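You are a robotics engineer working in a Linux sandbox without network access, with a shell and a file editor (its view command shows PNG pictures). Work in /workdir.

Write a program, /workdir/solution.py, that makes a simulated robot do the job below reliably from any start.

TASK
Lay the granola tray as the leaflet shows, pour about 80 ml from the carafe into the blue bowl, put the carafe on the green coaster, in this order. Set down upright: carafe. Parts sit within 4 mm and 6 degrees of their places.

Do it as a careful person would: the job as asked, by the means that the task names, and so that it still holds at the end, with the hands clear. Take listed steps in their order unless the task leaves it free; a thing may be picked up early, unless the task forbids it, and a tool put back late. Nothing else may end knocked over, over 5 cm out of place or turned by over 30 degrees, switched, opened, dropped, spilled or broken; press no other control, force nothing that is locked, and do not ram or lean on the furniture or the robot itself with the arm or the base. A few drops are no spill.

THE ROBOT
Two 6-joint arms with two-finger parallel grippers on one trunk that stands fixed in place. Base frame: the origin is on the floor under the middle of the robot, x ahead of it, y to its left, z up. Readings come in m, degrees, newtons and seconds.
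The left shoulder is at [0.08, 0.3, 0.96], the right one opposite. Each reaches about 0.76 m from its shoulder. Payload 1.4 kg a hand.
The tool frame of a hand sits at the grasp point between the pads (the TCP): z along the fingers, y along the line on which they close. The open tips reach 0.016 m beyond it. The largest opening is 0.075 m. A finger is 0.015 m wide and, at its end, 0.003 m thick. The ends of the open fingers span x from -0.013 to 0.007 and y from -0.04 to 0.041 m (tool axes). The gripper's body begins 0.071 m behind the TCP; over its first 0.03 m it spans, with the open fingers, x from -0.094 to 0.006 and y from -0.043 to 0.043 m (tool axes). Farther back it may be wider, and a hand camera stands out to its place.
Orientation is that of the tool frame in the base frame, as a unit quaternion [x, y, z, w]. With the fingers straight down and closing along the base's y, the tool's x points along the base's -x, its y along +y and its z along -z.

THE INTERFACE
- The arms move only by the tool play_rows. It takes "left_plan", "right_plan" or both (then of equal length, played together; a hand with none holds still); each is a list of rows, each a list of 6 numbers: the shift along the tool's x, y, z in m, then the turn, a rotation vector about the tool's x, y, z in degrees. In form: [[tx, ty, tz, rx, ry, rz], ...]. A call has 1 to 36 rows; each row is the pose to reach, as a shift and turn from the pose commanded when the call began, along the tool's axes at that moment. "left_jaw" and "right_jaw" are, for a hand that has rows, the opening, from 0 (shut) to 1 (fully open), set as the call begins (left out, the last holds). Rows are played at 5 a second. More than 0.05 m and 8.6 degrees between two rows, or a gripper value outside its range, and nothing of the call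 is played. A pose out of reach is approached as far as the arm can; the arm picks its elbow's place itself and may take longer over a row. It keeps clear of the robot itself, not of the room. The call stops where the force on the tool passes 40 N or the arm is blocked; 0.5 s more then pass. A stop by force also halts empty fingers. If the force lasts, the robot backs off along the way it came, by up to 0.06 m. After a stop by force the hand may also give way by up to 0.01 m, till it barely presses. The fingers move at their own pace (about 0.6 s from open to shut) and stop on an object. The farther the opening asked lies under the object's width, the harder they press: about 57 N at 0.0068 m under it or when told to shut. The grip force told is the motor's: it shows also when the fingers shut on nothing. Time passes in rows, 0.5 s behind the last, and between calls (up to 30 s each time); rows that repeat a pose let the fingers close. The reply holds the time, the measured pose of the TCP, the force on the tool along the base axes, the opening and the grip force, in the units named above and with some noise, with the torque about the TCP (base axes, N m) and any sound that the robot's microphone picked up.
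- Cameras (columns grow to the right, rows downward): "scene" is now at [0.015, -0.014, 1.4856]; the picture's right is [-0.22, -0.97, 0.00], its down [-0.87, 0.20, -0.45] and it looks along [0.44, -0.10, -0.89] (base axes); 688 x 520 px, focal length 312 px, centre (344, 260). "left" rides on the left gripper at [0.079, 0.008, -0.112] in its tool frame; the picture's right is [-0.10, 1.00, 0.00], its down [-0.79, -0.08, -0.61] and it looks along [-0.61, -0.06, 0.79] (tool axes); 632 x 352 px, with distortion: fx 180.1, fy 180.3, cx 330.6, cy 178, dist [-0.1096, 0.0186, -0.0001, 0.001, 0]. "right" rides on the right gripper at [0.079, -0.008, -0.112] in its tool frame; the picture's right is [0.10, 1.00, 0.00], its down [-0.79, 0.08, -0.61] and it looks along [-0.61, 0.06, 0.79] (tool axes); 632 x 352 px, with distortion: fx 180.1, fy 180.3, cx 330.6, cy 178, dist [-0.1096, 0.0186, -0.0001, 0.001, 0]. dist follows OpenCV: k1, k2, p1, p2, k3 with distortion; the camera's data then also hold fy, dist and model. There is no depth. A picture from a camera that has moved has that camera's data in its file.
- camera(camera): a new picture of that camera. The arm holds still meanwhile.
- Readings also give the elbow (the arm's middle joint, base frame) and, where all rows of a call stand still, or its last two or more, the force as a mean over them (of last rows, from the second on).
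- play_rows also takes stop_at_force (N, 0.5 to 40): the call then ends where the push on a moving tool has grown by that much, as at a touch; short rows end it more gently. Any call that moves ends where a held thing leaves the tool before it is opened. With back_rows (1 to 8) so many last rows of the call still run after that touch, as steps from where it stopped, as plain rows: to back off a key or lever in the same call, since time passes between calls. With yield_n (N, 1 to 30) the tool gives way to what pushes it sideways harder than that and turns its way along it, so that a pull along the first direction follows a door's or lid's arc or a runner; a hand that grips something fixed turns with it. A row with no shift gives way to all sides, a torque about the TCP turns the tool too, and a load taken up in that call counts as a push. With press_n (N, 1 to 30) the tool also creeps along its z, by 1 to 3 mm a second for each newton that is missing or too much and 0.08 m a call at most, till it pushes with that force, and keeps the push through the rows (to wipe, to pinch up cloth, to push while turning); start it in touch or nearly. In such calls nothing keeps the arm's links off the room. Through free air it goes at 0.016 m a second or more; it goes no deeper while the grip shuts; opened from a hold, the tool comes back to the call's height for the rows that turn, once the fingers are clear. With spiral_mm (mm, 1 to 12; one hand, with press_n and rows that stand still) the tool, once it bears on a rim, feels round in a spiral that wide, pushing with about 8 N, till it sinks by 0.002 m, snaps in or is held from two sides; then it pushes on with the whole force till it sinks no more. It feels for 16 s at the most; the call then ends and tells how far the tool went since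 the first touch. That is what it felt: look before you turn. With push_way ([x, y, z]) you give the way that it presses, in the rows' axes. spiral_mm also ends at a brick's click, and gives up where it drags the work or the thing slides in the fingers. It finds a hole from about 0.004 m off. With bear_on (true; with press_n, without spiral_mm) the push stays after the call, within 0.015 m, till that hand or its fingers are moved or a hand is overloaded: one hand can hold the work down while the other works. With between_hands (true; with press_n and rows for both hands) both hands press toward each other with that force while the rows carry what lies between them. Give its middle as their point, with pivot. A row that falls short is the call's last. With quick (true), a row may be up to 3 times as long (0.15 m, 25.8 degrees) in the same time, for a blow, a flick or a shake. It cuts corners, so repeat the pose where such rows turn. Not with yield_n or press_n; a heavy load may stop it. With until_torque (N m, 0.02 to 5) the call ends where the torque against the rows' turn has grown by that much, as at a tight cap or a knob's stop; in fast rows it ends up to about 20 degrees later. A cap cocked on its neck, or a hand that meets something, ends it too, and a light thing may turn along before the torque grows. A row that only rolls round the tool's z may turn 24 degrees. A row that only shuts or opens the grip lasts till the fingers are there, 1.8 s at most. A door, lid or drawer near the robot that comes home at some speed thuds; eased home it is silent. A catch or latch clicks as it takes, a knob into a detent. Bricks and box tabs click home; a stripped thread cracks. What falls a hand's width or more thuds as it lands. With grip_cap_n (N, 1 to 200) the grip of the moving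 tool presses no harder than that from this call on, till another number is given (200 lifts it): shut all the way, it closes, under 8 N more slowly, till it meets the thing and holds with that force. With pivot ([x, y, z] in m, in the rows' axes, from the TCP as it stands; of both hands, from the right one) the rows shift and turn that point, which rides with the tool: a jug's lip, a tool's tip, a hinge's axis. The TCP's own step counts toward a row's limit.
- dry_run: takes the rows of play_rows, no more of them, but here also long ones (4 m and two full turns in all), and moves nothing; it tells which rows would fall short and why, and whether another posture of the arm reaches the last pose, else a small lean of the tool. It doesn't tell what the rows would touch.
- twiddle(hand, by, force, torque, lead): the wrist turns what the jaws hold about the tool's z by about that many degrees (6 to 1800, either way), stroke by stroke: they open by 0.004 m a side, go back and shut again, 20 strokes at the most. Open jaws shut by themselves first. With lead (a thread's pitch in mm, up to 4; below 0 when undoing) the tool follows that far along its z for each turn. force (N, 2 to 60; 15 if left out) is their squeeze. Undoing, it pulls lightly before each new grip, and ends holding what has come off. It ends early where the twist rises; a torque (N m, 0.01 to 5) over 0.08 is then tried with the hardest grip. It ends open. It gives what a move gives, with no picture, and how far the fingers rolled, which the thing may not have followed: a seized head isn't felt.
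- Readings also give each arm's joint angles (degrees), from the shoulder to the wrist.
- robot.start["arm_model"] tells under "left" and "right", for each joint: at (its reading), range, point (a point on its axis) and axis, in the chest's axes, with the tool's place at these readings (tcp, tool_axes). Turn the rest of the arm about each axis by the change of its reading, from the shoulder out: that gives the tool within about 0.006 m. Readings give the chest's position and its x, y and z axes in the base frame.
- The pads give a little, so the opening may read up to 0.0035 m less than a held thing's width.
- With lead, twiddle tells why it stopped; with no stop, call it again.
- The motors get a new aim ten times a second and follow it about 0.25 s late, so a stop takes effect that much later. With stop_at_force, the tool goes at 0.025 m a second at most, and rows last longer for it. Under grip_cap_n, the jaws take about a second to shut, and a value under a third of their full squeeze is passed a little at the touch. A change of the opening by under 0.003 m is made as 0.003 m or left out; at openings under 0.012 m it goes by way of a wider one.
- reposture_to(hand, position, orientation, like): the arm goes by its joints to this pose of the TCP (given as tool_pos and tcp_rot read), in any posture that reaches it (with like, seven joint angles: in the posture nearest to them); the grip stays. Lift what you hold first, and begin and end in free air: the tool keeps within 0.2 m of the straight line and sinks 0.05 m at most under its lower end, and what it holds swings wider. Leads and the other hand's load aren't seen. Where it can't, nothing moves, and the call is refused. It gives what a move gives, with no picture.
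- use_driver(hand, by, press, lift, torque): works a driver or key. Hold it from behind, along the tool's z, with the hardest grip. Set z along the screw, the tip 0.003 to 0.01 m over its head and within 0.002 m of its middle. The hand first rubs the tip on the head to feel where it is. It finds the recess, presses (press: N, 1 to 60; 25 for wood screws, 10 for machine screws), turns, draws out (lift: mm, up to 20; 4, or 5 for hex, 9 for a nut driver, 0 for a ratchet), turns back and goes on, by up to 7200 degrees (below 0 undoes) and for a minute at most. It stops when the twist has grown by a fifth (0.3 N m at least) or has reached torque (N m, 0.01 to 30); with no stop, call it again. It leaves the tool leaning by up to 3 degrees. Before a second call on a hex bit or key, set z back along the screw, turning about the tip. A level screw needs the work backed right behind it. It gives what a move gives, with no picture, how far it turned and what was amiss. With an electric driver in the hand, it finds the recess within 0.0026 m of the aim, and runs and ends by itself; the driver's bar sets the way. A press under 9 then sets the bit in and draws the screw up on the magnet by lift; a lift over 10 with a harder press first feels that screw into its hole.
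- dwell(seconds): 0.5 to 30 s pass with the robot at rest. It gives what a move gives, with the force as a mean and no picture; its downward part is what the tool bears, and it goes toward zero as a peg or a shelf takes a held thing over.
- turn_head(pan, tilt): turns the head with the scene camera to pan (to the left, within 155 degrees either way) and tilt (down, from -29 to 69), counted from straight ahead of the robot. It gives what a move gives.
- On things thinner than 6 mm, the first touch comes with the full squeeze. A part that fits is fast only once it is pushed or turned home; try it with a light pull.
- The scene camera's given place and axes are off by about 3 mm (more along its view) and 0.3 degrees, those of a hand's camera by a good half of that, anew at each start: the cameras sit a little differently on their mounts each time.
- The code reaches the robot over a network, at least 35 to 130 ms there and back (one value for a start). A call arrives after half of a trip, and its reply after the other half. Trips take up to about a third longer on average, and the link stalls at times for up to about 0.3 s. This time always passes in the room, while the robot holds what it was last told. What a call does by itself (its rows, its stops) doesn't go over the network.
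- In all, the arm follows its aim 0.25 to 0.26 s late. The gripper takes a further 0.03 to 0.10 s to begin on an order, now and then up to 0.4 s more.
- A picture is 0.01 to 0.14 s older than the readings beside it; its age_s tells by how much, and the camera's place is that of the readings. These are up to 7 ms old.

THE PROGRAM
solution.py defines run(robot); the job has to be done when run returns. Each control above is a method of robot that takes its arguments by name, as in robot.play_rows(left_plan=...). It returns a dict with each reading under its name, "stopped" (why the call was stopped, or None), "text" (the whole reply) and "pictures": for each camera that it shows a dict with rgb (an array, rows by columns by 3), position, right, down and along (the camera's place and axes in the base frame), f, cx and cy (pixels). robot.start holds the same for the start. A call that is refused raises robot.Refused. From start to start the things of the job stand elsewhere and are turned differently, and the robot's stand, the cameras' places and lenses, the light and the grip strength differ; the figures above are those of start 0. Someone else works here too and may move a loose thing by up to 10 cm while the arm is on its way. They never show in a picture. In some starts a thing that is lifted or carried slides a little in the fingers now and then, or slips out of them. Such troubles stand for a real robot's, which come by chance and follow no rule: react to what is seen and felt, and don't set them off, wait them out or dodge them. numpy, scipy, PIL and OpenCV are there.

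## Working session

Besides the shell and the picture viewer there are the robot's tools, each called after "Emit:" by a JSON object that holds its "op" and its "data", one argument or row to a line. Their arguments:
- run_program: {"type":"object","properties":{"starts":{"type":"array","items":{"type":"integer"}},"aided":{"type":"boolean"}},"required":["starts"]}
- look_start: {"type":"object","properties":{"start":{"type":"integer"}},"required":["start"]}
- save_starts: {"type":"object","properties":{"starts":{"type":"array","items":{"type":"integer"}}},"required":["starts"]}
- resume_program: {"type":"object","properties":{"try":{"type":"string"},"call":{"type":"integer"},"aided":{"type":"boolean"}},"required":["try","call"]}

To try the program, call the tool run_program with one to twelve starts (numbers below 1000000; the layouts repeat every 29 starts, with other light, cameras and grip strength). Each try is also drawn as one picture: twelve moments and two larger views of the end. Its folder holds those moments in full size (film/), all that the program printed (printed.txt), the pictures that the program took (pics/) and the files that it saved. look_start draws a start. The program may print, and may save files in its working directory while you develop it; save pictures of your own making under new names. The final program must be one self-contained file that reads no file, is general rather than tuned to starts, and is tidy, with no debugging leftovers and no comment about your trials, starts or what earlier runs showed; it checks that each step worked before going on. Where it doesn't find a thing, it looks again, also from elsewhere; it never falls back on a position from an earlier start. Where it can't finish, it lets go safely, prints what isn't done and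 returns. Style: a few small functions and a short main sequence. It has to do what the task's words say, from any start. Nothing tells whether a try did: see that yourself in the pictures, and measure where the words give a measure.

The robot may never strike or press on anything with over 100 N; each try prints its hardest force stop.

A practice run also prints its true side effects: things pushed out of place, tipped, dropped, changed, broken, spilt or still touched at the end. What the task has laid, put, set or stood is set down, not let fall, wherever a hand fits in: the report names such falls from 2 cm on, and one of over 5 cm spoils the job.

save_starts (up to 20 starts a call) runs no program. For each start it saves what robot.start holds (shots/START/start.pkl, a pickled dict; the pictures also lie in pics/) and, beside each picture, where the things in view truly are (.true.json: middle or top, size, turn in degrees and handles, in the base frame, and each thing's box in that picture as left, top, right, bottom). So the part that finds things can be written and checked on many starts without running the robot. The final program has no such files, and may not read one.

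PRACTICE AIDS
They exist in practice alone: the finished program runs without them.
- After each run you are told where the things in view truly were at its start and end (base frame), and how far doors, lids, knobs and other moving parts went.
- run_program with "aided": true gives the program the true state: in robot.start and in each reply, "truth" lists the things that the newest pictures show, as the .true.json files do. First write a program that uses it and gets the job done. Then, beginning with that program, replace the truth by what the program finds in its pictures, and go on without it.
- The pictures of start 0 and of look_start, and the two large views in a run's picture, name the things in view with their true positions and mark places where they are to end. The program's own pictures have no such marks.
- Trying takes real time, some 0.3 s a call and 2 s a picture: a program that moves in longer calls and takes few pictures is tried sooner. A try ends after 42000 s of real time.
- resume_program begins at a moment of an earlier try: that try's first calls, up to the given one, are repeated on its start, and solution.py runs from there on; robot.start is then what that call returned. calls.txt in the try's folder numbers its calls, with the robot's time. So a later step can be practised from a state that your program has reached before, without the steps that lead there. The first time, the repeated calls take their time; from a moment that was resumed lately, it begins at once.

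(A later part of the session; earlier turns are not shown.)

```bash
cd /workdir; ls; ls dev dev/parts; cat dev/build.sh; cat dev/parts/10_geometry.py dev/parts/20_things.py
```

```text
dev
pics
runs
shots
solution.py
start0
dev:
__pycache__
a.png
an.py
b.png
base.py
build.sh
cal1.py
cal2.py
cal3.py
ctl.py
ev1.py
ev2.py
fric.py
fric2.py
kin.py
lay.py
lead.py
leaf.pkl
leaf.py
leaflet_top.png
mont.py
parts
plan0.py
rec.py
see.py
sol.py
spy.py
t1.py
t2.py
tab.py
util.py

dev/parts:
10_geometry.py
20_things.py
30_seeing.py
35_search.py
40_arm.py
50_plan.py
60_table.py
70_handle.py
#!/bin/bash
cat /workdir/dev/parts/*.py > /workdir/dev/sol.py
"""Lays the granola tray, pours 80 ml into the bowl and sets the carafe on its coaster.

The scene camera finds the things. A Kalman filter lays their outlines on the edges in the
hand pictures, and so learns both where they are and how far the arms' readings are off.
Lengths are in metres, angles in radians, and a pose is a 4 x 4 matrix.
"""
import copy
import itertools
from dataclasses import dataclass

import cv2
import numpy as np
from numpy import degrees as deg, radians as rad
from numpy.linalg import inv, norm
from scipy.ndimage import gaussian_filter1d, maximum_filter1d, uniform_filter1d
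from scipy.spatial import ConvexHull
from scipy.spatial.transform import Rotation

MM = 0.001
X, Y, Z = range(3)


class Trouble(Exception):
    """A step did not work."""


# ---------------------------------------------------------------- poses and shapes

def spin(axis, angle):
    cos, sin = np.cos(angle), np.sin(angle)
    i, j = (axis + 1) % 3, (axis + 2) % 3
    T = np.tile(np.eye(4), np.shape(angle) + (1, 1))
    T[..., i, i], T[..., i, j], T[..., j, i], T[..., j, j] = cos, -sin, sin, cos
    return T


def shift(x=0.0, y=0.0, z=0.0):
    offset = np.stack(np.broadcast_arrays(x, y, z), -1)
    T = np.tile(np.eye(4), offset.shape[:-1] + (1, 1))
    T[..., :3, 3] = offset
    return T


def pose(rotation, position):
    T = np.eye(4)
    T[:3, :3], T[:3, 3] = rotation.as_matrix(), position
    return T


def as_pose(twist):
    return pose(Rotation.from_rotvec(twist[3:]), twist[:3])


def as_twist(T):
    return np.r_[T[:3, 3], Rotation.from_matrix(T[:3, :3]).as_rotvec()]


def carry(T, points):
    return points @ np.swapaxes(T[..., :3, :3], -1, -2) + T[..., None, :3, 3]


def heading(T):
    return np.arctan2(T[1, 0], T[0, 0])


def slant(T):
    return np.arccos(np.clip(T[2, 2], -1, 1))


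def levelled(T, height):
    return shift(T[0, 3], T[1, 3], height) @ spin(Z, heading(T))


def lathe(*profile, at=(0, 0), count=36):
    """Rings of points, from (radius, height) pairs in mm."""
    turn = np.linspace(0, 2 * np.pi, count, endpoint=False)
    return MM * np.vstack([np.c_[at[0] + r * np.cos(turn), at[1] + r * np.sin(turn), np.full(count, z)]
                           for r, z in profile])


def frame(half_x, half_y, z, at=(0, 0), count=12):
    """Points round a level rectangle, from sizes in mm."""
    corners = np.array([(-1, -1, 1), (1, -1, 1), (1, 1, 1), (-1, 1, 1)]) * (half_x, half_y, z) + (*at, 0)
    return MM * np.linspace(corners, np.roll(corners, -1, 0), count, endpoint=False).reshape(-1, 3)


def block(*sections):
    """Corners of a convex piece, from sections (x from, x to, y from, y to, z) in mm."""
    return MM * np.array([(x, y, s[4]) for s in sections for x in s[:2] for y in s[2:4]])


# ---------------------------------------------------------------- the arms' build

UPPER_ARM, FOREARM, CRANK, WRIST, HAND, HAND_OFFSET = 0.264, 0.2522, rad(13.76), 0.0739, 0.1665, 0.0437
LOW, HIGH = rad([-100, -30, 35, -84, -84, -114]), rad([100, 112, 160, 84, 84, 114])
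FRICTION_LAG = rad([0.38, 1.4, 0.88, 0.88, 0.72, 0.75])     # how far each joint trails its command
JOINT_SCATTER = rad([0.08, 0.25, 0.2, 0.2, 0.17, 0.2])      # how exactly a small step can be made
WIDEST = 0.075
FINGER = [block((-7, 7, 0, 3, 16), (-13, 7, 0, 5.5, 9), (-48, 7, 0, 17, -25)),
          block((-48, 7, 0, 17, -25), (-90, 7, 0, 26, -43), (-90, 7, 0, 26, -62))]
PALM = [block((-94, 7, -50, 50, -62), (-94, 7, -45, 45, -105)),
        block((-78, -10, -34, 34, -105), (-95, 10, -50, 50, -230)),
        block((-15, 102, -20, 20, -106), (-15, 102, -20, 20, -136))]


def forward(base, joints):
    swing, shoulder, elbow, pitch, yaw, roll = np.moveaxis(joints, -1, 0)
    return (shift(*base) @ spin(Z, swing) @ shift(0.02) @ spin(Y, shoulder) @ shift(z=UPPER_ARM)
            @ spin(Y, elbow - CRANK) @ shift(z=FOREARM) @ spin(Y, pitch + CRANK) @ shift(z=WRIST)
            @ spin(X, yaw) @ spin(Z, roll) @ shift(HAND_OFFSET, 0, HAND))


def inverse(base, T):
    x, y, z = np.moveaxis((T @ [-HAND_OFFSET, 0, -HAND, 1])[..., :3] - base, -1, 0)
    swing = np.arctan2(y, x)
    R = spin(Z, -swing) @ T
    tip = np.arctan2(R[..., 0, 2], R[..., 2, 2]) % (2 * np.pi)
    out, up = np.hypot(x, y) - 0.02 - WRIST * np.sin(tip), z - WRIST * np.cos(tip)
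    bend = np.arccos(np.clip((out**2 + up**2 - UPPER_ARM**2 - FOREARM**2) / (2 * UPPER_ARM * FOREARM), -1, 1))
    shoulder = np.arctan2(out, up) - np.arctan2(FOREARM * np.sin(bend), UPPER_ARM + FOREARM * np.cos(bend))
    return np.stack([swing, shoulder, bend + CRANK, tip - shoulder - bend - CRANK,
                     -np.arcsin(np.clip(R[..., 1, 2], -1, 1)), np.arctan2(R[..., 1, 0], R[..., 1, 1])], -1)


def slack(joints):
    return np.minimum(joints - LOW, HIGH - joints).min(-1)


def gripper(opening):
    """The hand as convex pieces in the tool frame."""
    return [(piece + (0, opening / 2, 0)) * (1, side, 1) for piece in FINGER for side in (1, -1)] + PALM


def clearance(tools, pieces, points):
    """For each tool pose, how near the pieces that ride with it come to any of the points."""
    gaps = np.full(len(tools), 1.0)
    planes = [np.unique(ConvexHull(piece).equations.round(5), axis=0).astype(np.float32) for piece in pieces]
    for i, local in enumerate(carry(inv(tools), points).astype(np.float32)):
        local = local[norm(local - (0, 0, -0.06), axis=1) < 0.22]
        if len(local):
            gaps[i] = min((local @ plane[:, :3].T + plane[:, 3]).max(1).min() for plane in planes)
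    return gaps


def grips(spots, leans, tilts=(0,), turns=(0,), bite=8):
    """Tool poses that close on a spot (mm) of a thing, this far (mm) beyond the grasp point."""
    return np.array([spin(Z, rad(turn)) @ shift(*np.multiply(spot, MM)) @ spin(X, rad(tilt))
                     @ spin(Y, rad(180 - lean)) @ shift(2 * MM, 0, -bite * MM)
                     for spot, lean, tilt, turn in itertools.product(spots, leans, tilts, turns)])


# ---------------------------------------------------------------- the things

TABLE, START_HEIGHT, FLOOR = 0.74, 0.744, 8 * MM     # FLOOR: the tray's, above the table
ANY_EDGE, DARK_LINE = "any edge", "dark line"

# A tone is log brightness, log red/green and log green/blue. These are middle and spread, against the table's.
COLOURS = {"table": ((-0.2, 0, 0.03), (0.6, 0.035, 0.09)),
           "white": ((0.1, 0.05, -0.03), (0.6, 0.045, 0.07)),
           "wood": ((-0.4, 0.29, 0.39), (0.8, 0.13, 0.16)),
           "cork": ((-0.7, -0.3, 0.17), (0.7, 0.14, 0.12)),
           "blue": ((0, -0.17, -0.24), (1.2, 0.16, 0.15)),
           "oats": ((-0.9, 0.24, 0.33), (1.0, 0.13, 0.19)),
           "green": ((-0.6, -0.54, 0.37), (0.9, 0.24, 0.2)),
           "steel": ((-0.9, 0.03, -0.03), (0.6, 0.1, 0.13)),
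           "syrup": ((-1.2, 0.53, 0.4), (0.6, 0.2, 0.3))}


def on_tray(x, y, z=0, turn=0):
    return shift(x * MM, y * MM, FLOOR + z * MM) @ spin(Z, rad(turn))


# The places that the leaflet shows, in the tray's frame.
BOWL_PLACE, POT_PLACE, SPOON_PLACE = on_tray(-6, 12), on_tray(-108, 68), on_tray(108, 0, turn=90)
CLUSTER_PLACES = [on_tray(-6, 31.6, 4), on_tray(-23, 2.2, 4), on_tray(11, 2.2, 4)]
COASTER = on_tray(-100, -65, 4)


def turns(*degrees):
    return spin(Z, rad(np.arange(*degrees)))


@dataclass
class Outline:
    """A convex piece of a thing, and how the tone changes from outside it to inside."""
    points: np.ndarray
    step: object
    rough: float = 0.2 * MM
    side: int = 0           # 1 or -1: only the half toward or away from the camera shows


@dataclass
class Kind:
    name: str
    solid: np.ndarray       # points on its surface; the origin is the middle of its foot
    outlines: list
    marks: list             # (points, colour, weight) that tell it in a picture; the first is round
    headings: np.ndarray = None     # the turns to try in a search, unless it is round
    grips: np.ndarray = None        # the best first
    width: float = 0.0      # between the pads
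    opening: float = 0.0    # of the fingers round it, where room is scarce
    squeeze: float = 0.0
    rests: tuple = ()       # where it can wait on the tray for another grip or the other hand


def dots(*profile, at=(0, 0)):
    return lathe(*profile, at=at, count=10)


def oval_bar(*sections):
    """Points round oval sections (x, half width, half thickness, height) in mm."""
    turn = np.linspace(0, 2 * np.pi, 12, endpoint=False)
    return MM * np.vstack([np.c_[np.full(12, x), w * np.cos(turn), z + t * np.sin(turn)] for x, w, t, z in sections])


def leaflet_kind():
    sheet = lambda points: carry(spin(Y, rad(-70)) @ shift(141 * MM), points)
    page = np.vstack([frame(141 * share, 210 * share, 0) for share in (1, 0.8, 0.6, 0.4)])
    marks = [(sheet(frame(136, 205, 0, count=8)), "white", 0.7), (sheet(frame(150, 219, 0, count=8)), "white", -0.5),
             (sheet(frame(100, 150, 0)), DARK_LINE, 1)]
    return Kind("leaflet", sheet(page), [], marks, turns(-12, 13, 2))


def tray_kind():
    box, coaster = np.r_[frame(150, 115, 0), frame(150, 115, 20)], (-100, -65)
    solid = np.r_[frame(147, 112, 20, count=30), frame(26, 109, 14, (108, 0), count=24)]
    outlines = [Outline(box, (0, 0.35, 0.35)), Outline(lathe((40, 12), at=coaster), (0, -0.6, -0.2))]
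    marks = [(dots((33, 12), at=coaster), "cork", 0.3), (frame(142, 107, 15, count=8), "wood", 0.7),
             (frame(160, 125, 10, count=8), "wood", -0.7)]
    return Kind("tray", solid, outlines, marks, turns(0, 360, 3))


def bowl_kind():
    body = lathe((38, 1), (45, 8), (49, 18), (52, 30), (54, 40), (59.3, 47))
    marks = [(dots((53, 47), (45, 47)), "blue", 1), (lathe((66, 45), count=20), "blue", -0.7)]
    rim = grips([(0, 52, 30)], (20, 10, 30, 40, 50), [-16], bite=0)
    both = np.stack([rim, np.diag([1, -1, 1, 1]) @ rim @ np.diag([1, -1, 1, 1])], 1).reshape(-1, 4, 4)
    return Kind("bowl", body, [Outline(body, (0, -0.11, -0.11), 0.6 * MM)], marks,
                grips=both, width=4 * MM, opening=40 * MM, squeeze=40)


def cluster_kind():
    body = lathe((6, 0.5), (12, 5), (14.4, 11.5), (12, 18), (6, 22.5), count=16)
    marks = [(dots((9, 12), (4, 12)), "oats", 0.75), (dots((24, 12)), "oats", -1.2), (dots((27, 12)), "white", 0.25)]
    return Kind("cluster", body, [Outline(body, (0, 0.2, 0.35), 1.2 * MM)], marks,
                grips=grips([(0, 0, 12)], (22, 15, 28, 8, 34, 40)), width=28 * MM, opening=42 * MM, squeeze=4,
                rests=[COASTER])


def spoon_kind():
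    handle = oval_bar((-98, 4, 2, 4), (-92, 9.5, 4, 4.5), (-50, 11, 6, 8.5), (10, 10, 7, 14.5))
    head = np.r_[lathe((20.3, 11)), lathe((12, 2.5))] * (1.45, 1, 1) + (69.5 * MM, 0, 0)
    marks = [(dots((5, 9), at=(-44, 0)), "green", 0.1), (frame(48, 5, 9, (-44, 0), 5), "green", 0.65),
             (frame(63, 19, 9, (-44, 0), 5), "green", -0.5), (dots((12, 8), at=(70, 0)), "steel", 0.25)]
    return Kind("spoon", np.r_[handle, head], [Outline(handle, (0, -0.35, 0.05), 0.7 * MM), Outline(head, ANY_EDGE, 0.7 * MM)], marks, turns(0, 360, 3),
                grips=grips([(-22, 0, 11.5), (-55, 0, 11)], (20, 10, 30, 0, 40, -10), (0, 10, -10), (0, 180), bite=9),
                width=21 * MM, opening=33 * MM, squeeze=25,
                rests=[on_tray(x, y, 2, turn + back) for back in (0, 180)
                       for x, y, turn in ((-32, -80, 0), (-46, -52, -24), (-80, 0, 73))])


def pot_kind():
    body, mouth = lathe((21.5, 0), (22.5, 15), (22.5, 30), (22.5, 44)), lathe((18.5, 44))
    outlines = [Outline(body, ANY_EDGE), Outline(mouth, (0, 0.5, 0.3), side=1), Outline(mouth, (-0.4, 0, 0), side=-1)]
    marks = [(dots((8, 38), (3, 38)), "syrup", 0.6), (dots((22, 44)), "white", 0.4)]
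    return Kind("pot", body, outlines, marks, grips=grips([(0, 0, 27)], (25, 35, 15, 45, 52), bite=2),
                width=45 * MM, opening=62 * MM, squeeze=20, rests=[COASTER])


def carafe_kind():
    body = lathe((26, 0), (26, 25), (25.5, 50), (24.5, 75), (20, 95), (20, 112))
    outlines = [Outline(lathe((19, 111)), DARK_LINE), Outline(lathe((25.5, 1), (25, 55)), ANY_EDGE, 0.6 * MM)]
    marks = [(lathe((19, 111), count=24), DARK_LINE, 0.9), (dots((11, 111), (28, 111)), DARK_LINE, -0.6),
             (dots((12, 12), (12, 35)), "white", 0.4), (dots((12, 12), (12, 35)), DARK_LINE, -1)]
    return Kind("carafe", body, outlines, marks, grips=grips([(0, 0, 62)], (60, 55, 65, 50), bite=2),
                width=50 * MM, opening=WIDEST, squeeze=45, rests=[on_tray(40, -78), on_tray(46, 80)])


LEAFLET, TRAY, BOWL, CLUSTER = leaflet_kind(), tray_kind(), bowl_kind(), cluster_kind()
SPOON, POT, CARAFE = spoon_kind(), pot_kind(), carafe_kind()
```

```bash
cd /workdir; cat dev/parts/30_seeing.py dev/parts/35_search.py
```

```text
# ---------------------------------------------------------------- seeing

class Belief:
    """One Gaussian over all errors: of the arms, of the cameras and of the things' poses."""

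    def __init__(self):
        self.mean, self.cov = np.zeros(0), np.zeros((0, 0))

    def add(self, sigma):
        part = np.arange(len(sigma)) + len(self.mean)
        self.mean, self.cov = np.pad(self.mean, (0, len(sigma))), np.pad(self.cov, (0, len(sigma)))
        self.forget(part, sigma)
        return part

    def forget(self, part, sigma, keep=0.0):
        self.mean[part] *= keep
        self.cov[part] *= keep
        self.cov[:, part] *= keep
        self.cov[part, part] += np.square(sigma) * (1 - keep**2)


def spread(across, up, tilt, turn):
    """Standard deviations of a pose, from mm and degrees."""
    return np.r_[across * MM, across * MM, up * MM, rad([tilt, tilt, turn])]


class Thing:
    def __init__(self, belief, kind):
        self.belief, self.kind, self.error = belief, kind, belief.add(np.zeros(6))
        self.anchor = self.holder = None

    def put(self, at, sigma, holder=None):
        self.anchor, self.holder = at if holder is None else inv(holder.pose()) @ at, holder
        self.belief.forget(self.error, sigma * (1, 1, 1, 1, 1, self.kind.headings is not None))

    def loosen(self, sigma):
        self.put(self.pose(), sigma, self.holder)

    def pose(self, state=None):
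        state = self.belief.mean if state is None else state
        own = self.anchor @ as_pose(state[self.error])
        return own if self.holder is None else self.holder.pose(state) @ own

    def within(self, other):
        return inv(other.pose()) @ self.pose()

    def distance(self, point):
        return norm(self.pose()[:2, 3] - point[:2])

    def points(self):
        return carry(self.pose(), self.kind.solid)

    def pieces(self):
        return [carry(self.pose(), outline.points) for outline in self.kind.outlines]


def camera_pose(picture):
    axes = np.column_stack([picture[name] for name in ("right", "down", "along")])
    return pose(Rotation.from_matrix(axes), picture["position"])


class View:
    """A picture, with a function that gives the camera's pose from the errors that it depends on."""

    def __init__(self, picture, belief, pose_of, errors, hidden_by=()):
        self.belief, self.pose_of, self.errors = belief, pose_of, errors
        self.focal = np.array([picture["f"], picture.get("fy", picture["f"])])
        self.centre, self.lens = np.array([picture["cx"], picture["cy"]]), picture.get("dist", np.zeros(5))
        self.rgb = picture["rgb"].astype(np.float32)
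        logs = np.log(cv2.GaussianBlur(self.rgb, (0, 0), 0.7) + 6)
        self.tone = np.dstack([logs.mean(2), -np.diff(logs, axis=2)])
        self.free = np.pad(np.ones(np.subtract(logs.shape[:2], 4), np.float32), 2) * ~self.covered(hidden_by)

    def pose(self):
        return self.pose_of(self.belief.mean)

    def pixels(self, points, camera=None):
        local = carry(inv(self.pose() if camera is None else camera), points)
        x, y = np.moveaxis(local[..., :2] / np.maximum(local[..., 2:], MM), -1, 0)
        k1, k2, p1, p2, k3 = self.lens
        r = x * x + y * y
        gain = 1 + r * (k1 + r * (k2 + r * k3))
        bent = np.stack([x * gain + 2 * p1 * x * y + p2 * (r + 2 * x * x),
                         y * gain + 2 * p2 * x * y + p1 * (r + 2 * y * y)], -1)
        return np.clip(bent * self.focal + self.centre, -3000, 3000)

    @staticmethod
    def sample(image, pixels):
        return cv2.remap(image, pixels.astype(np.float32), None, cv2.INTER_LINEAR)

    def silhouette(self, points, camera):
        """Points 3 pixels apart on the outline of a convex piece, and its normals in the picture."""
        local = carry(inv(camera), points)
        ahead = local[:, 2] > 0.25 * norm(local[:, :2], axis=1)
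        if ahead.sum() < 3:
            return np.zeros((0, 3)), np.zeros((0, 2))
        flat = (1000 * local[ahead, :2] / local[ahead, 2:]).astype(np.float32)
        corners = points[ahead][cv2.convexHull(flat, returnPoints=False)[:, 0]]
        loop = np.linspace(corners, np.roll(corners, -1, 0), 8, endpoint=False, axis=1).reshape(-1, 3)
        loop = np.r_[loop, loop[:1]]
        way = np.r_[0, np.cumsum(np.clip(norm(np.diff(self.pixels(loop, camera), axis=0), axis=1), 1e-6, 100))]
        stations = np.arange(0, way[-1], min(3, way[-1] / 24))
        before, rim, after = (np.column_stack([np.interp(stations + d, way, c, period=way[-1]) for c in loop.T])
                              for d in (-1.5, 0, 1.5))
        du, dv = (self.pixels(after, camera) - self.pixels(before, camera)).T
        return rim, np.c_[dv, -du] / (np.hypot(du, dv)[:, None] + 1e-9)

    def covered(self, pieces):
        mask = np.zeros(self.rgb.shape[:2], np.uint8)
        for piece in pieces:
            rim = self.silhouette(piece, self.pose())[0]
            if len(rim):
                cv2.fillPoly(mask, [self.pixels(rim).round().astype(np.int32)], 1)
        return mask > 0

    def without(self, hidden):
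        view = copy.copy(self)
        view.free = self.free * ~hidden
        return view

    def edges(self, pixels, normals, step, reach):
        """How far along each normal the best edge lies, and how well it shows (0 to 1)."""
        offsets = np.arange(-reach - 4, reach + 4.1, 0.5)
        line = pixels[:, None] + offsets[:, None] * normals[:, None]
        across = (normals[:, ::-1] * (-1, 1))[:, None]
        tone, rgb = (sum(self.sample(image, line + k * across) for k in (-1, 0, 1)) / 3
                     for image in (self.tone, self.rgb))
        tone = uniform_filter1d(tone, 3, axis=1)
        inside, middle, outside = tone[:, 4:-12], tone[:, 8:-8], tone[:, 12:-4]
        if step == DARK_LINE:
            match = (np.minimum(inside, outside) - middle)[..., 0] / 0.15
        elif step == ANY_EDGE:
            match = norm((inside - outside) * (1, 2, 2), axis=2) / 0.2
        else:
            match = (inside - outside) @ step / np.dot(step, step)
        match *= uniform_filter1d(self.sample(self.free, line), 15, axis=1)[:, 8:-8] > 0.99
        best = np.argmax(np.tanh(match) * (1 - 0.4 * (offsets[8:-8] / (reach + 2))**2), 1)
        each = np.arange(len(best))
        if step == DARK_LINE:
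            sharp = gaussian_filter1d(tone[..., 0], 1.5, axis=1, order=2)
        else:
            inner, outer = rgb[each, best + 4] + 1, rgb[each, best + 12] + 1
            shade = 1 if step == ANY_EDGE else ((outer * inner).sum(1) / (inner * inner).sum(1))[:, None]
            sharp = np.einsum("ntc,nc->nt", gaussian_filter1d(rgb, 1, axis=1, order=1), outer - shade * inner)
        near = best[:, None] + 8 + np.arange(-3, 4)
        sharp = np.take_along_axis(sharp, near, 1)
        peak = np.maximum(sharp - 0.6 * sharp.max(1, keepdims=True), 0) + 1e-9
        return (peak * offsets[near]).sum(1) / peak.sum(1), np.clip(2.5 * match[each, best] - 0.75, 0, 1)

    def matches(self, outlines, camera, reach):
        """Rows of: outline point, normal, edge pixel, strength, scatter in pixels, outline number."""
        rows = [np.zeros((0, 10))]
        for number, outline in enumerate(outlines):
            points, normals = self.silhouette(outline.points, camera)
            if len(points) == 0:
                continue
            pixels = self.pixels(points, camera)
            outward = points[:, :2] - outline.points[:, :2].mean(0)
            facing = outward @ camera[:2, 3] / (norm(outward, axis=1) * norm(camera[:2, 3]) + 1e-9)
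            shown = (self.sample(self.free, pixels[None])[0] > 0.99) & (outline.side * (facing - 0.35 * outline.side) >= 0)
            if shown.any():
                points, normals, pixels = points[shown], normals[shown], pixels[shown]
                offset, strength = self.edges(pixels, normals, outline.step, reach)
                scatter = np.hypot(0.5, outline.rough * self.focal[0] / norm(points - camera[:3, 3], axis=1))
                rows.append(np.c_[points, normals, pixels + offset[:, None] * normals, strength, scatter,
                                  np.full(len(points), number)])
        return np.vstack(rows)

    def fit(self, thing, least=0.33):
        """Lays the thing's outlines on the picture. Where enough of them fit, the belief learns from it."""
        belief, outlines = self.belief, thing.kind.outlines
        active = np.r_[self.errors, thing.error]
        nudges = 1e-5 * np.eye(len(belief.mean))[active]
        camera = lambda state: inv(thing.pose(state)) @ self.pose_of(state)
        state, prior = belief.mean, belief.cov[np.ix_(active, active)]
        moves = np.array([as_twist(inv(camera(state)) @ camera(state + nudge)) for nudge in nudges]).T / 1e-5

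        def slopes(points, at):
            here = self.pixels(points, at)
            return here, np.stack([self.pixels(points, at @ as_pose(d)) - here for d in 1e-5 * np.eye(6)], -1) / 1e-5 @ moves

        here, slope = slopes(np.vstack([outline.points for outline in outlines]), camera(state))
        shown = self.sample(self.free, here[None])[0] > 0.99
        if not shown.any():
            return False
        doubt = np.median(np.sqrt(np.einsum("nij,jk,nik->n", slope, prior, slope))[shown])
        for reach in np.geomspace(np.clip(2 * doubt + 2, 4, 30), 3, 4 if doubt < 8 else 7).round():
            rows = self.matches(outlines, camera(state), reach)
            if len(rows) < 12:
                return False
            here, slope = slopes(rows[:, :3], camera(state))
            normals, strength, scatter = rows[:, 3:5], rows[:, 7], rows[:, 8]
            swell = rows[:, 9:] == np.arange(len(outlines))
            design = np.c_[np.einsum("ni,nij->nj", normals, slope), swell]
            step = np.r_[(state - belief.mean)[active], np.zeros(len(outlines))]
            target = ((rows[:, 5:7] - here) * normals).sum(1) + design @ step
            joint = np.diag(np.r_[np.zeros(len(active)), (0.7 * scatter @ swell / (swell.sum(0) + 1e-6))**2])
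            joint[:len(active), :len(active)] = prior
            for width in np.geomspace(reach / 2, max(reach / 8, 0.5), 4):
                scale = np.maximum(width, 1.5 * scatter)
                weight = 0.4 * strength / (1 + ((target - design @ step) / scale)**2)**2 / scale**2
                info = design.T @ (weight[:, None] * design)
                gain = inv(np.eye(len(joint)) + info @ joint)
                pull = gain @ design.T @ (weight * target)
                step = joint @ pull
            state = belief.mean + belief.cov[:, active] @ pull[:len(active)]
        good = strength * (np.abs(target - design @ step) < 2 * scatter)
        View.debug = dict(rows=rows, miss=target - design @ step, good=good, swell=step[len(active):], doubt=doubt)
        if good.sum() < max(10, least * len(rows)):
            return False
        learned = belief.cov[:, active] @ (gain @ info)[:len(active), :len(active)] @ belief.cov[active]
        belief.mean, belief.cov = state, belief.cov - (learned + learned.T) / 2
        return True


def area(x_from, x_to, y_from, y_to, z):
    """A grid of points at one height."""
    x, y = np.meshgrid(np.arange(x_from, x_to, 3.5 * MM), np.arange(y_from, y_to, 3.5 * MM))
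    return np.dstack([x, y, np.full_like(x, z)])


def likeness(view, colour, cast):
    """For each pixel, how well it matches a colour (0 to 1)."""
    if colour == DARK_LINE:
        dark = cv2.morphologyEx(view.tone[..., 0], cv2.MORPH_BLACKHAT, np.ones((5, 5), np.uint8))
        return view.free * np.tanh(dark / 0.15)
    middle, width = np.float32(COLOURS[colour])
    return view.free * np.exp(-0.5 * (((view.tone - cast - middle) / width)**4).sum(2))


def search(view, kind, cast, spots, allowed):
    """The likeliest poses of a kind of thing on a grid of spots, best first, each after its score."""
    maps = {colour: likeness(view, colour, cast) for _, colour, _ in kind.marks}
    centre = kind.marks[0][0].mean(0) * (1, 1, 0)

    def score(marks, places, turn):
        return sum(weight / len(points) * view.sample(maps[colour], view.pixels(places + turn[:, :3, :3] @ (point - centre)))
                   for points, colour, weight in marks for point in points)

    rough = score(kind.marks if kind.headings is None else kind.marks[:1], spots, np.eye(4)[None]) * allowed
    places = spots.reshape(-1, 3)[np.argsort(-rough, axis=None)[:min(800, np.count_nonzero(rough))]]
    if len(places) == 0:
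        return []
    headings = np.eye(4)[None] if kind.headings is None else kind.headings
    scores, found = score(kind.marks, places[:, None], headings), []
    while len(found) < 6 and scores.max() > 0:
        i, j = np.unravel_index(scores.argmax(), scores.shape)
        found.append((scores[i, j], shift(*places[i]) @ headings[j] @ shift(*-centre)))
        scores[norm(places - places[i], axis=1) < 24 * MM] = 0
    return found
```

```bash
cd /workdir; cat dev/parts/40_arm.py dev/parts/50_plan.py
```

```text
# ---------------------------------------------------------------- moving

FLEX = spread(1.5, 1.5, 0.35, 0.35)     # the part of an arm's error that changes with its posture


def gap(start, end):
    """Shift and turn from one pose to another, along the base's axes."""
    return np.r_[end[:3, 3] - start[:3, 3], as_twist(end @ inv(start))[3:]]


def strides(start, end, length, turn):
    """How many steps of this length and turn lie between two poses."""
    way = gap(start, end)
    return max(norm(way[:3]) / length, norm(way[3:]) / turn)


class Arm:
    """Moves to true poses: it makes up for the errors of the readings and for the joints' friction."""

    def __init__(self, robot, belief, side):
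        self.robot, self.belief, self.side = robot, belief, side
        self.base = np.add(robot.start["arm_model"][side]["point"][0][:2] + [0], robot.start["chest position"])
        self.zero = belief.add(rad([1.5, 1.5, 1.5, 3, 3, 3]))
        self.stand = belief.add(np.full(3, 8 * MM))
        self.flex = belief.add(FLEX)
        self.mount_error = belief.add(spread(1.2, 2, 0.15, 0.15))
        self.command = self.read(robot.start)
        self.joints = inverse(self.base, self.command)
        self.mount = inv(self.command) @ camera_pose(robot.start["pictures"][side])
        self.parking = rad([70 * np.sign(self.base[Y]), 0, 95, 70, 0, 0])
        self.calibrated = False

    def read(self, reply):
        self.opening = reply[self.side + "_opening"]
        return pose(Rotation.from_quat(reply[self.side + "_tcp_rot"]), reply[self.side + "_tool_pos"])

    def note(self, reading):
        joints = inverse(self.base, reading)
        self.belief.forget(self.flex, FLEX, keep=0.995 * np.exp(-norm(joints - self.joints) / 1.2))
        self.joints = joints

    def pose(self, state=None, joints=None):
        state, joints = self.belief.mean if state is None else state, self.joints if joints is None else joints
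        return forward(self.base + state[self.stand], joints + state[self.zero]) @ as_pose(state[self.flex])

    def joints_for(self, tool):
        state = self.belief.mean
        return inverse(self.base + state[self.stand], tool @ inv(as_pose(state[self.flex]))) - state[self.zero]

    def look(self):
        """A picture from the hand, taken once the arm is at rest."""
        for _ in range(4):
            picture = self.robot.camera(camera=self.side)["pictures"][self.side]
            before = self.pose()
            self.note(camera_pose(picture) @ inv(self.mount))
            if strides(before, self.pose(), 1.0 * MM, rad(0.5)) < 1:
                break
            self.note(self.read(self.robot.dwell(seconds=0.5)))
        return View(picture, self.belief, lambda state: self.pose(state) @ self.mount @ as_pose(state[self.mount_error]),
                    np.r_[self.zero, self.stand, self.flex, self.mount_error],
                    [carry(self.pose(), piece) for piece in gripper(self.opening)[:5]])

    def play(self, commands, **options):
        rows = [as_twist(inv(self.command) @ command) * np.repeat([1, deg(1)], 3) for command in commands]
        reply = self.robot.play_rows(**{self.side + "_plan": np.array(rows).tolist()}, **options)
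        reading = self.read(reply)
        self.note(reading)
        self.command = reading if reply["stopped"] else commands[-1]
        if reply["stopped"]:
            raise Trouble(f"the {self.side} arm was stopped: {reply['stopped']}")

    def jaw(self, opening, **options):
        self.play([self.command] * 3, **{self.side + "_jaw": min(opening / WIDEST, 1)}, **options)

    def send(self, aims):
        """Commands these joint angles one after another, in rows that are short enough."""
        steps = [inverse(self.base, self.command)]
        for aim in aims:
            rows = strides(*forward(self.base, np.array([steps[-1], aim])), 42 * MM, rad(7.5))
            steps += list(np.linspace(steps[-1], aim, int(rows) + 2)[1:])
        commands = forward(self.base, np.array(steps[1:] + steps[-1:] * 2))
        for first in range(0, len(commands), 36):
            self.play(commands[first:first + 36])

    def follow(self, path):
        """Goes through these joint angles, with each command ahead of its joint by the lag."""
        at, lead, aims = self.joints, np.zeros(6), []
        for joints in path:
            moving = np.abs(joints - at) > rad(0.1)
            at, lead = np.where(moving, joints, at), np.where(moving, np.sign(joints - at) * FRICTION_LAG, lead)
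            aims.append(at + lead)
        self.send(aims)

    def nudge(self, step):
        """A small step. A joint that goes on its way keeps its lag; one that turns back rather falls short."""
        way, lead = np.sign(step), inverse(self.base, self.command) - self.joints
        lag = np.clip(way * lead, 0.8 * FRICTION_LAG, 1.8 * FRICTION_LAG)
        self.send([self.joints + np.where(way, step + way * lag, 0.5 * lead)])

    def glide(self, *corners, pace=20 * MM):
        """Goes through these joint angles, easing in and out; the pace is the length of a row."""
        corners = np.clip([self.joints, *corners], LOW - rad(2), HIGH + rad(2))
        tools = forward(self.base, corners)
        way = np.cumsum([0] + [strides(a, b, pace, pace / 0.3) + 1e-6 for a, b in zip(tools, tools[1:])])
        time = np.linspace(0, 1, int(way[-1] + np.sqrt(2 * way[-1])) + 2)[1:]
        stations = way[-1] * time**2 * (3 - 2 * time)
        self.follow(np.column_stack([np.interp(stations, way, angles) for angles in corners.T]))

    def move(self, tool, pace=20 * MM):
        self.glide(self.joints_for(tool), pace=pace)

    def settle(self, target, tolerance, point=np.eye(4)):
        """Brings a point that rides with the tool to the target, by small steps of as few joints as will do."""
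        for _ in range(10):
            here = self.pose() @ point
            miss = gap(here, target) / tolerance
            slopes = np.array([gap(here, moved @ point) / tolerance
                               for moved in self.pose(joints=self.joints + 1e-4 * np.eye(6))]).T / 1e-4
            steps = np.array([chosen * np.linalg.lstsq(slopes * chosen, miss, rcond=1e-3)[0]
                              for chosen in itertools.product((0, 1), repeat=6)])
            left = norm(miss - steps @ slopes.T, axis=1)**2 + (steps != 0) @ (norm(slopes, axis=0) * JOINT_SCATTER)**2
            if norm(miss) < 1 or left.min() > 0.8 * norm(miss)**2:
                return
            self.nudge(np.clip(self.joints + steps[left.argmin()], LOW - rad(2), HIGH + rad(2)) - self.joints)


# ---------------------------------------------------------------- planning

ROUND = turns(0, 360, 10)
LIP_RADIUS, LIP_HEIGHT = 19 * MM, 112 * MM


def hover(tools, share=1.0):
    """Where the hand waits above a grip."""
    return shift(z=share * 50 * MM) @ tools @ shift(z=share * -35 * MM)


def strain(arm, stages, pieces, obstacles):
    """What it costs to pass each row of tool poses: more near the joints' ends and near obstacles."""
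    room = slack(arm.joints_for(stages)).min(1)
    costs, within = np.full(len(stages), np.inf), room > rad(2)
    gaps = clearance(stages[within, 0], pieces, obstacles)
    costs[within] = 6 * np.exp(-room[within] / rad(6)) + 5 * np.exp(-gaps / (3 * MM))
    return costs


def grip_costs(arm, kind, at, obstacles):
    """For each of a kind's grips, its cost at this place and the side of a round thing that suits it best."""
    sides = ROUND if kind.headings is None else ROUND[:1]
    tools = (at @ sides[:, None] @ kind.grips).reshape(-1, 4, 4)
    stages = np.stack([tools, hover(tools), shift(z=60 * MM) @ tools], 1)
    costs = strain(arm, stages, gripper(kind.opening + 4 * MM), obstacles).reshape(len(sides), -1)
    return costs.min(0) + np.linspace(0, 0.4, len(kind.grips)), sides[costs.argmin(0)]


def first_leg(arms, kind, places, obstacles):
    """The cheapest way from the first place to the last, by any others.

    Gives its cost and, of its first leg, the arm, the grip and the thing's pose at the end.
    """
    options = [[grip_costs(arm, kind, place, obstacles) for arm in arms] for place in places]
    costs = np.array([[cost for cost, _ in row] for row in options])
    legs = costs[:, None] + costs + 3
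    rest = np.r_[np.full(len(places) - 1, np.inf), 0]
    for _ in range(2):
        rest = np.minimum(rest, (legs.min((2, 3)) + rest).min(1))
    total = legs[0, 1:] + rest[1:, None, None]
    stop, hand, grip = np.unravel_index(total.argmin(), total.shape)
    taken, left = options[0][hand][1][grip], options[stop + 1][hand][1][grip]
    return total.min(), arms[hand], taken @ kind.grips[grip], places[stop + 1] @ left @ inv(taken)


def lift_over(tools, pieces, obstacles, margin):
    """How far each tool pose has to rise to clear the obstacles."""
    lift, blocked = np.zeros(len(tools)), np.full(len(tools), True)
    while blocked.any():
        gaps = np.full(len(tools), np.inf)
        gaps[blocked] = clearance((shift(z=lift) @ tools)[blocked], pieces, obstacles)
        blocked = gaps < margin
        lift += 4 * MM * blocked
    return lift


def route(arm, goal, pieces, obstacles, level=None):
    """Joint angles along a low, clear way to a tool pose. A frame that rides with the tool can be kept level."""
    start, end = arm.pose(), arm.joints_for(goal)
    share = np.linspace(0, 1, int(strides(start, goal, 25 * MM, rad(8))) + 3)
    tools = arm.pose(joints=arm.joints + share[:, None] * (end - arm.joints))
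    if level is not None:
        tools = np.array([levelled(tool @ level, 0) @ inv(level) for tool in tools])
    line, ways = goal[:3, 3] - start[:3, 3], []
    aside = np.cross(line, (0, 0, 1)) / (norm(line[:2]) + 0.05)
    margin = np.minimum(5 + 60 * np.sin(np.pi * share), 16) * MM
    for bow in (0, 0.06, -0.06, 0.12, -0.12):
        tools[:, :3, 3] = start[:3, 3] + np.outer(share, line) + bow * np.outer(np.sin(np.pi * share), aside)
        lift = maximum_filter1d(lift_over(tools, pieces, obstacles, margin), 3)
        path = arm.joints_for(shift(z=lift) @ tools)
        ways.append((lift.max() + 0.15 * abs(bow) + max(rad(3) - slack(path).min(), 0), [*path, end]))
        if ways[-1][0] < 20 * MM:
            break
    return min(ways, key=lambda way: way[0])[1]


def tipped(bowl, way, side, tilts):
    """Poses of the carafe with its lip over the bowl. It pours toward `way`, over its own `side`."""
    return (shift(*bowl[:3, 3]) @ spin(Z, way) @ shift(-20 * MM, 0, 60 * MM) @ spin(Y, tilts)
            @ shift(-LIP_RADIUS, 0, -LIP_HEIGHT) @ spin(Z, -side))


def pour_plan(arm, grip, bowl, obstacles):
    """The cheapest way to pour with this grip: its cost, the way that the milk runs and the carafe's side."""
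    tilts, options = rad([88, 70, 50, 25, 0]), []
    rise = shift(z=np.cos(tilts)**2 * 110 * MM)
    pieces = gripper(CARAFE.width)
    for side in rad(np.arange(-90, 91, 15)):
        poses = rise @ tipped(bowl, rad(np.arange(0, 360, 10))[:, None], side, tilts)
        lip = carry(tipped(bowl, 0, side, tilts[0]), np.array([[np.cos(side), np.sin(side), 0]]) * LIP_RADIUS + (0, 0, LIP_HEIGHT))
        stream = lip + np.outer(np.linspace(0, 1, 8), (15 * MM, 0, -50 * MM))
        dry = clearance(tipped(bowl, 0, side, tilts[:3]) @ grip, pieces, stream).min()
        costs = strain(arm, poses @ grip, pieces, obstacles) + 5 * np.exp((8 * MM - dry) / (3 * MM))
        options.append((costs.min(), rad(10 * costs.argmin()), side))
    return min(options)
```

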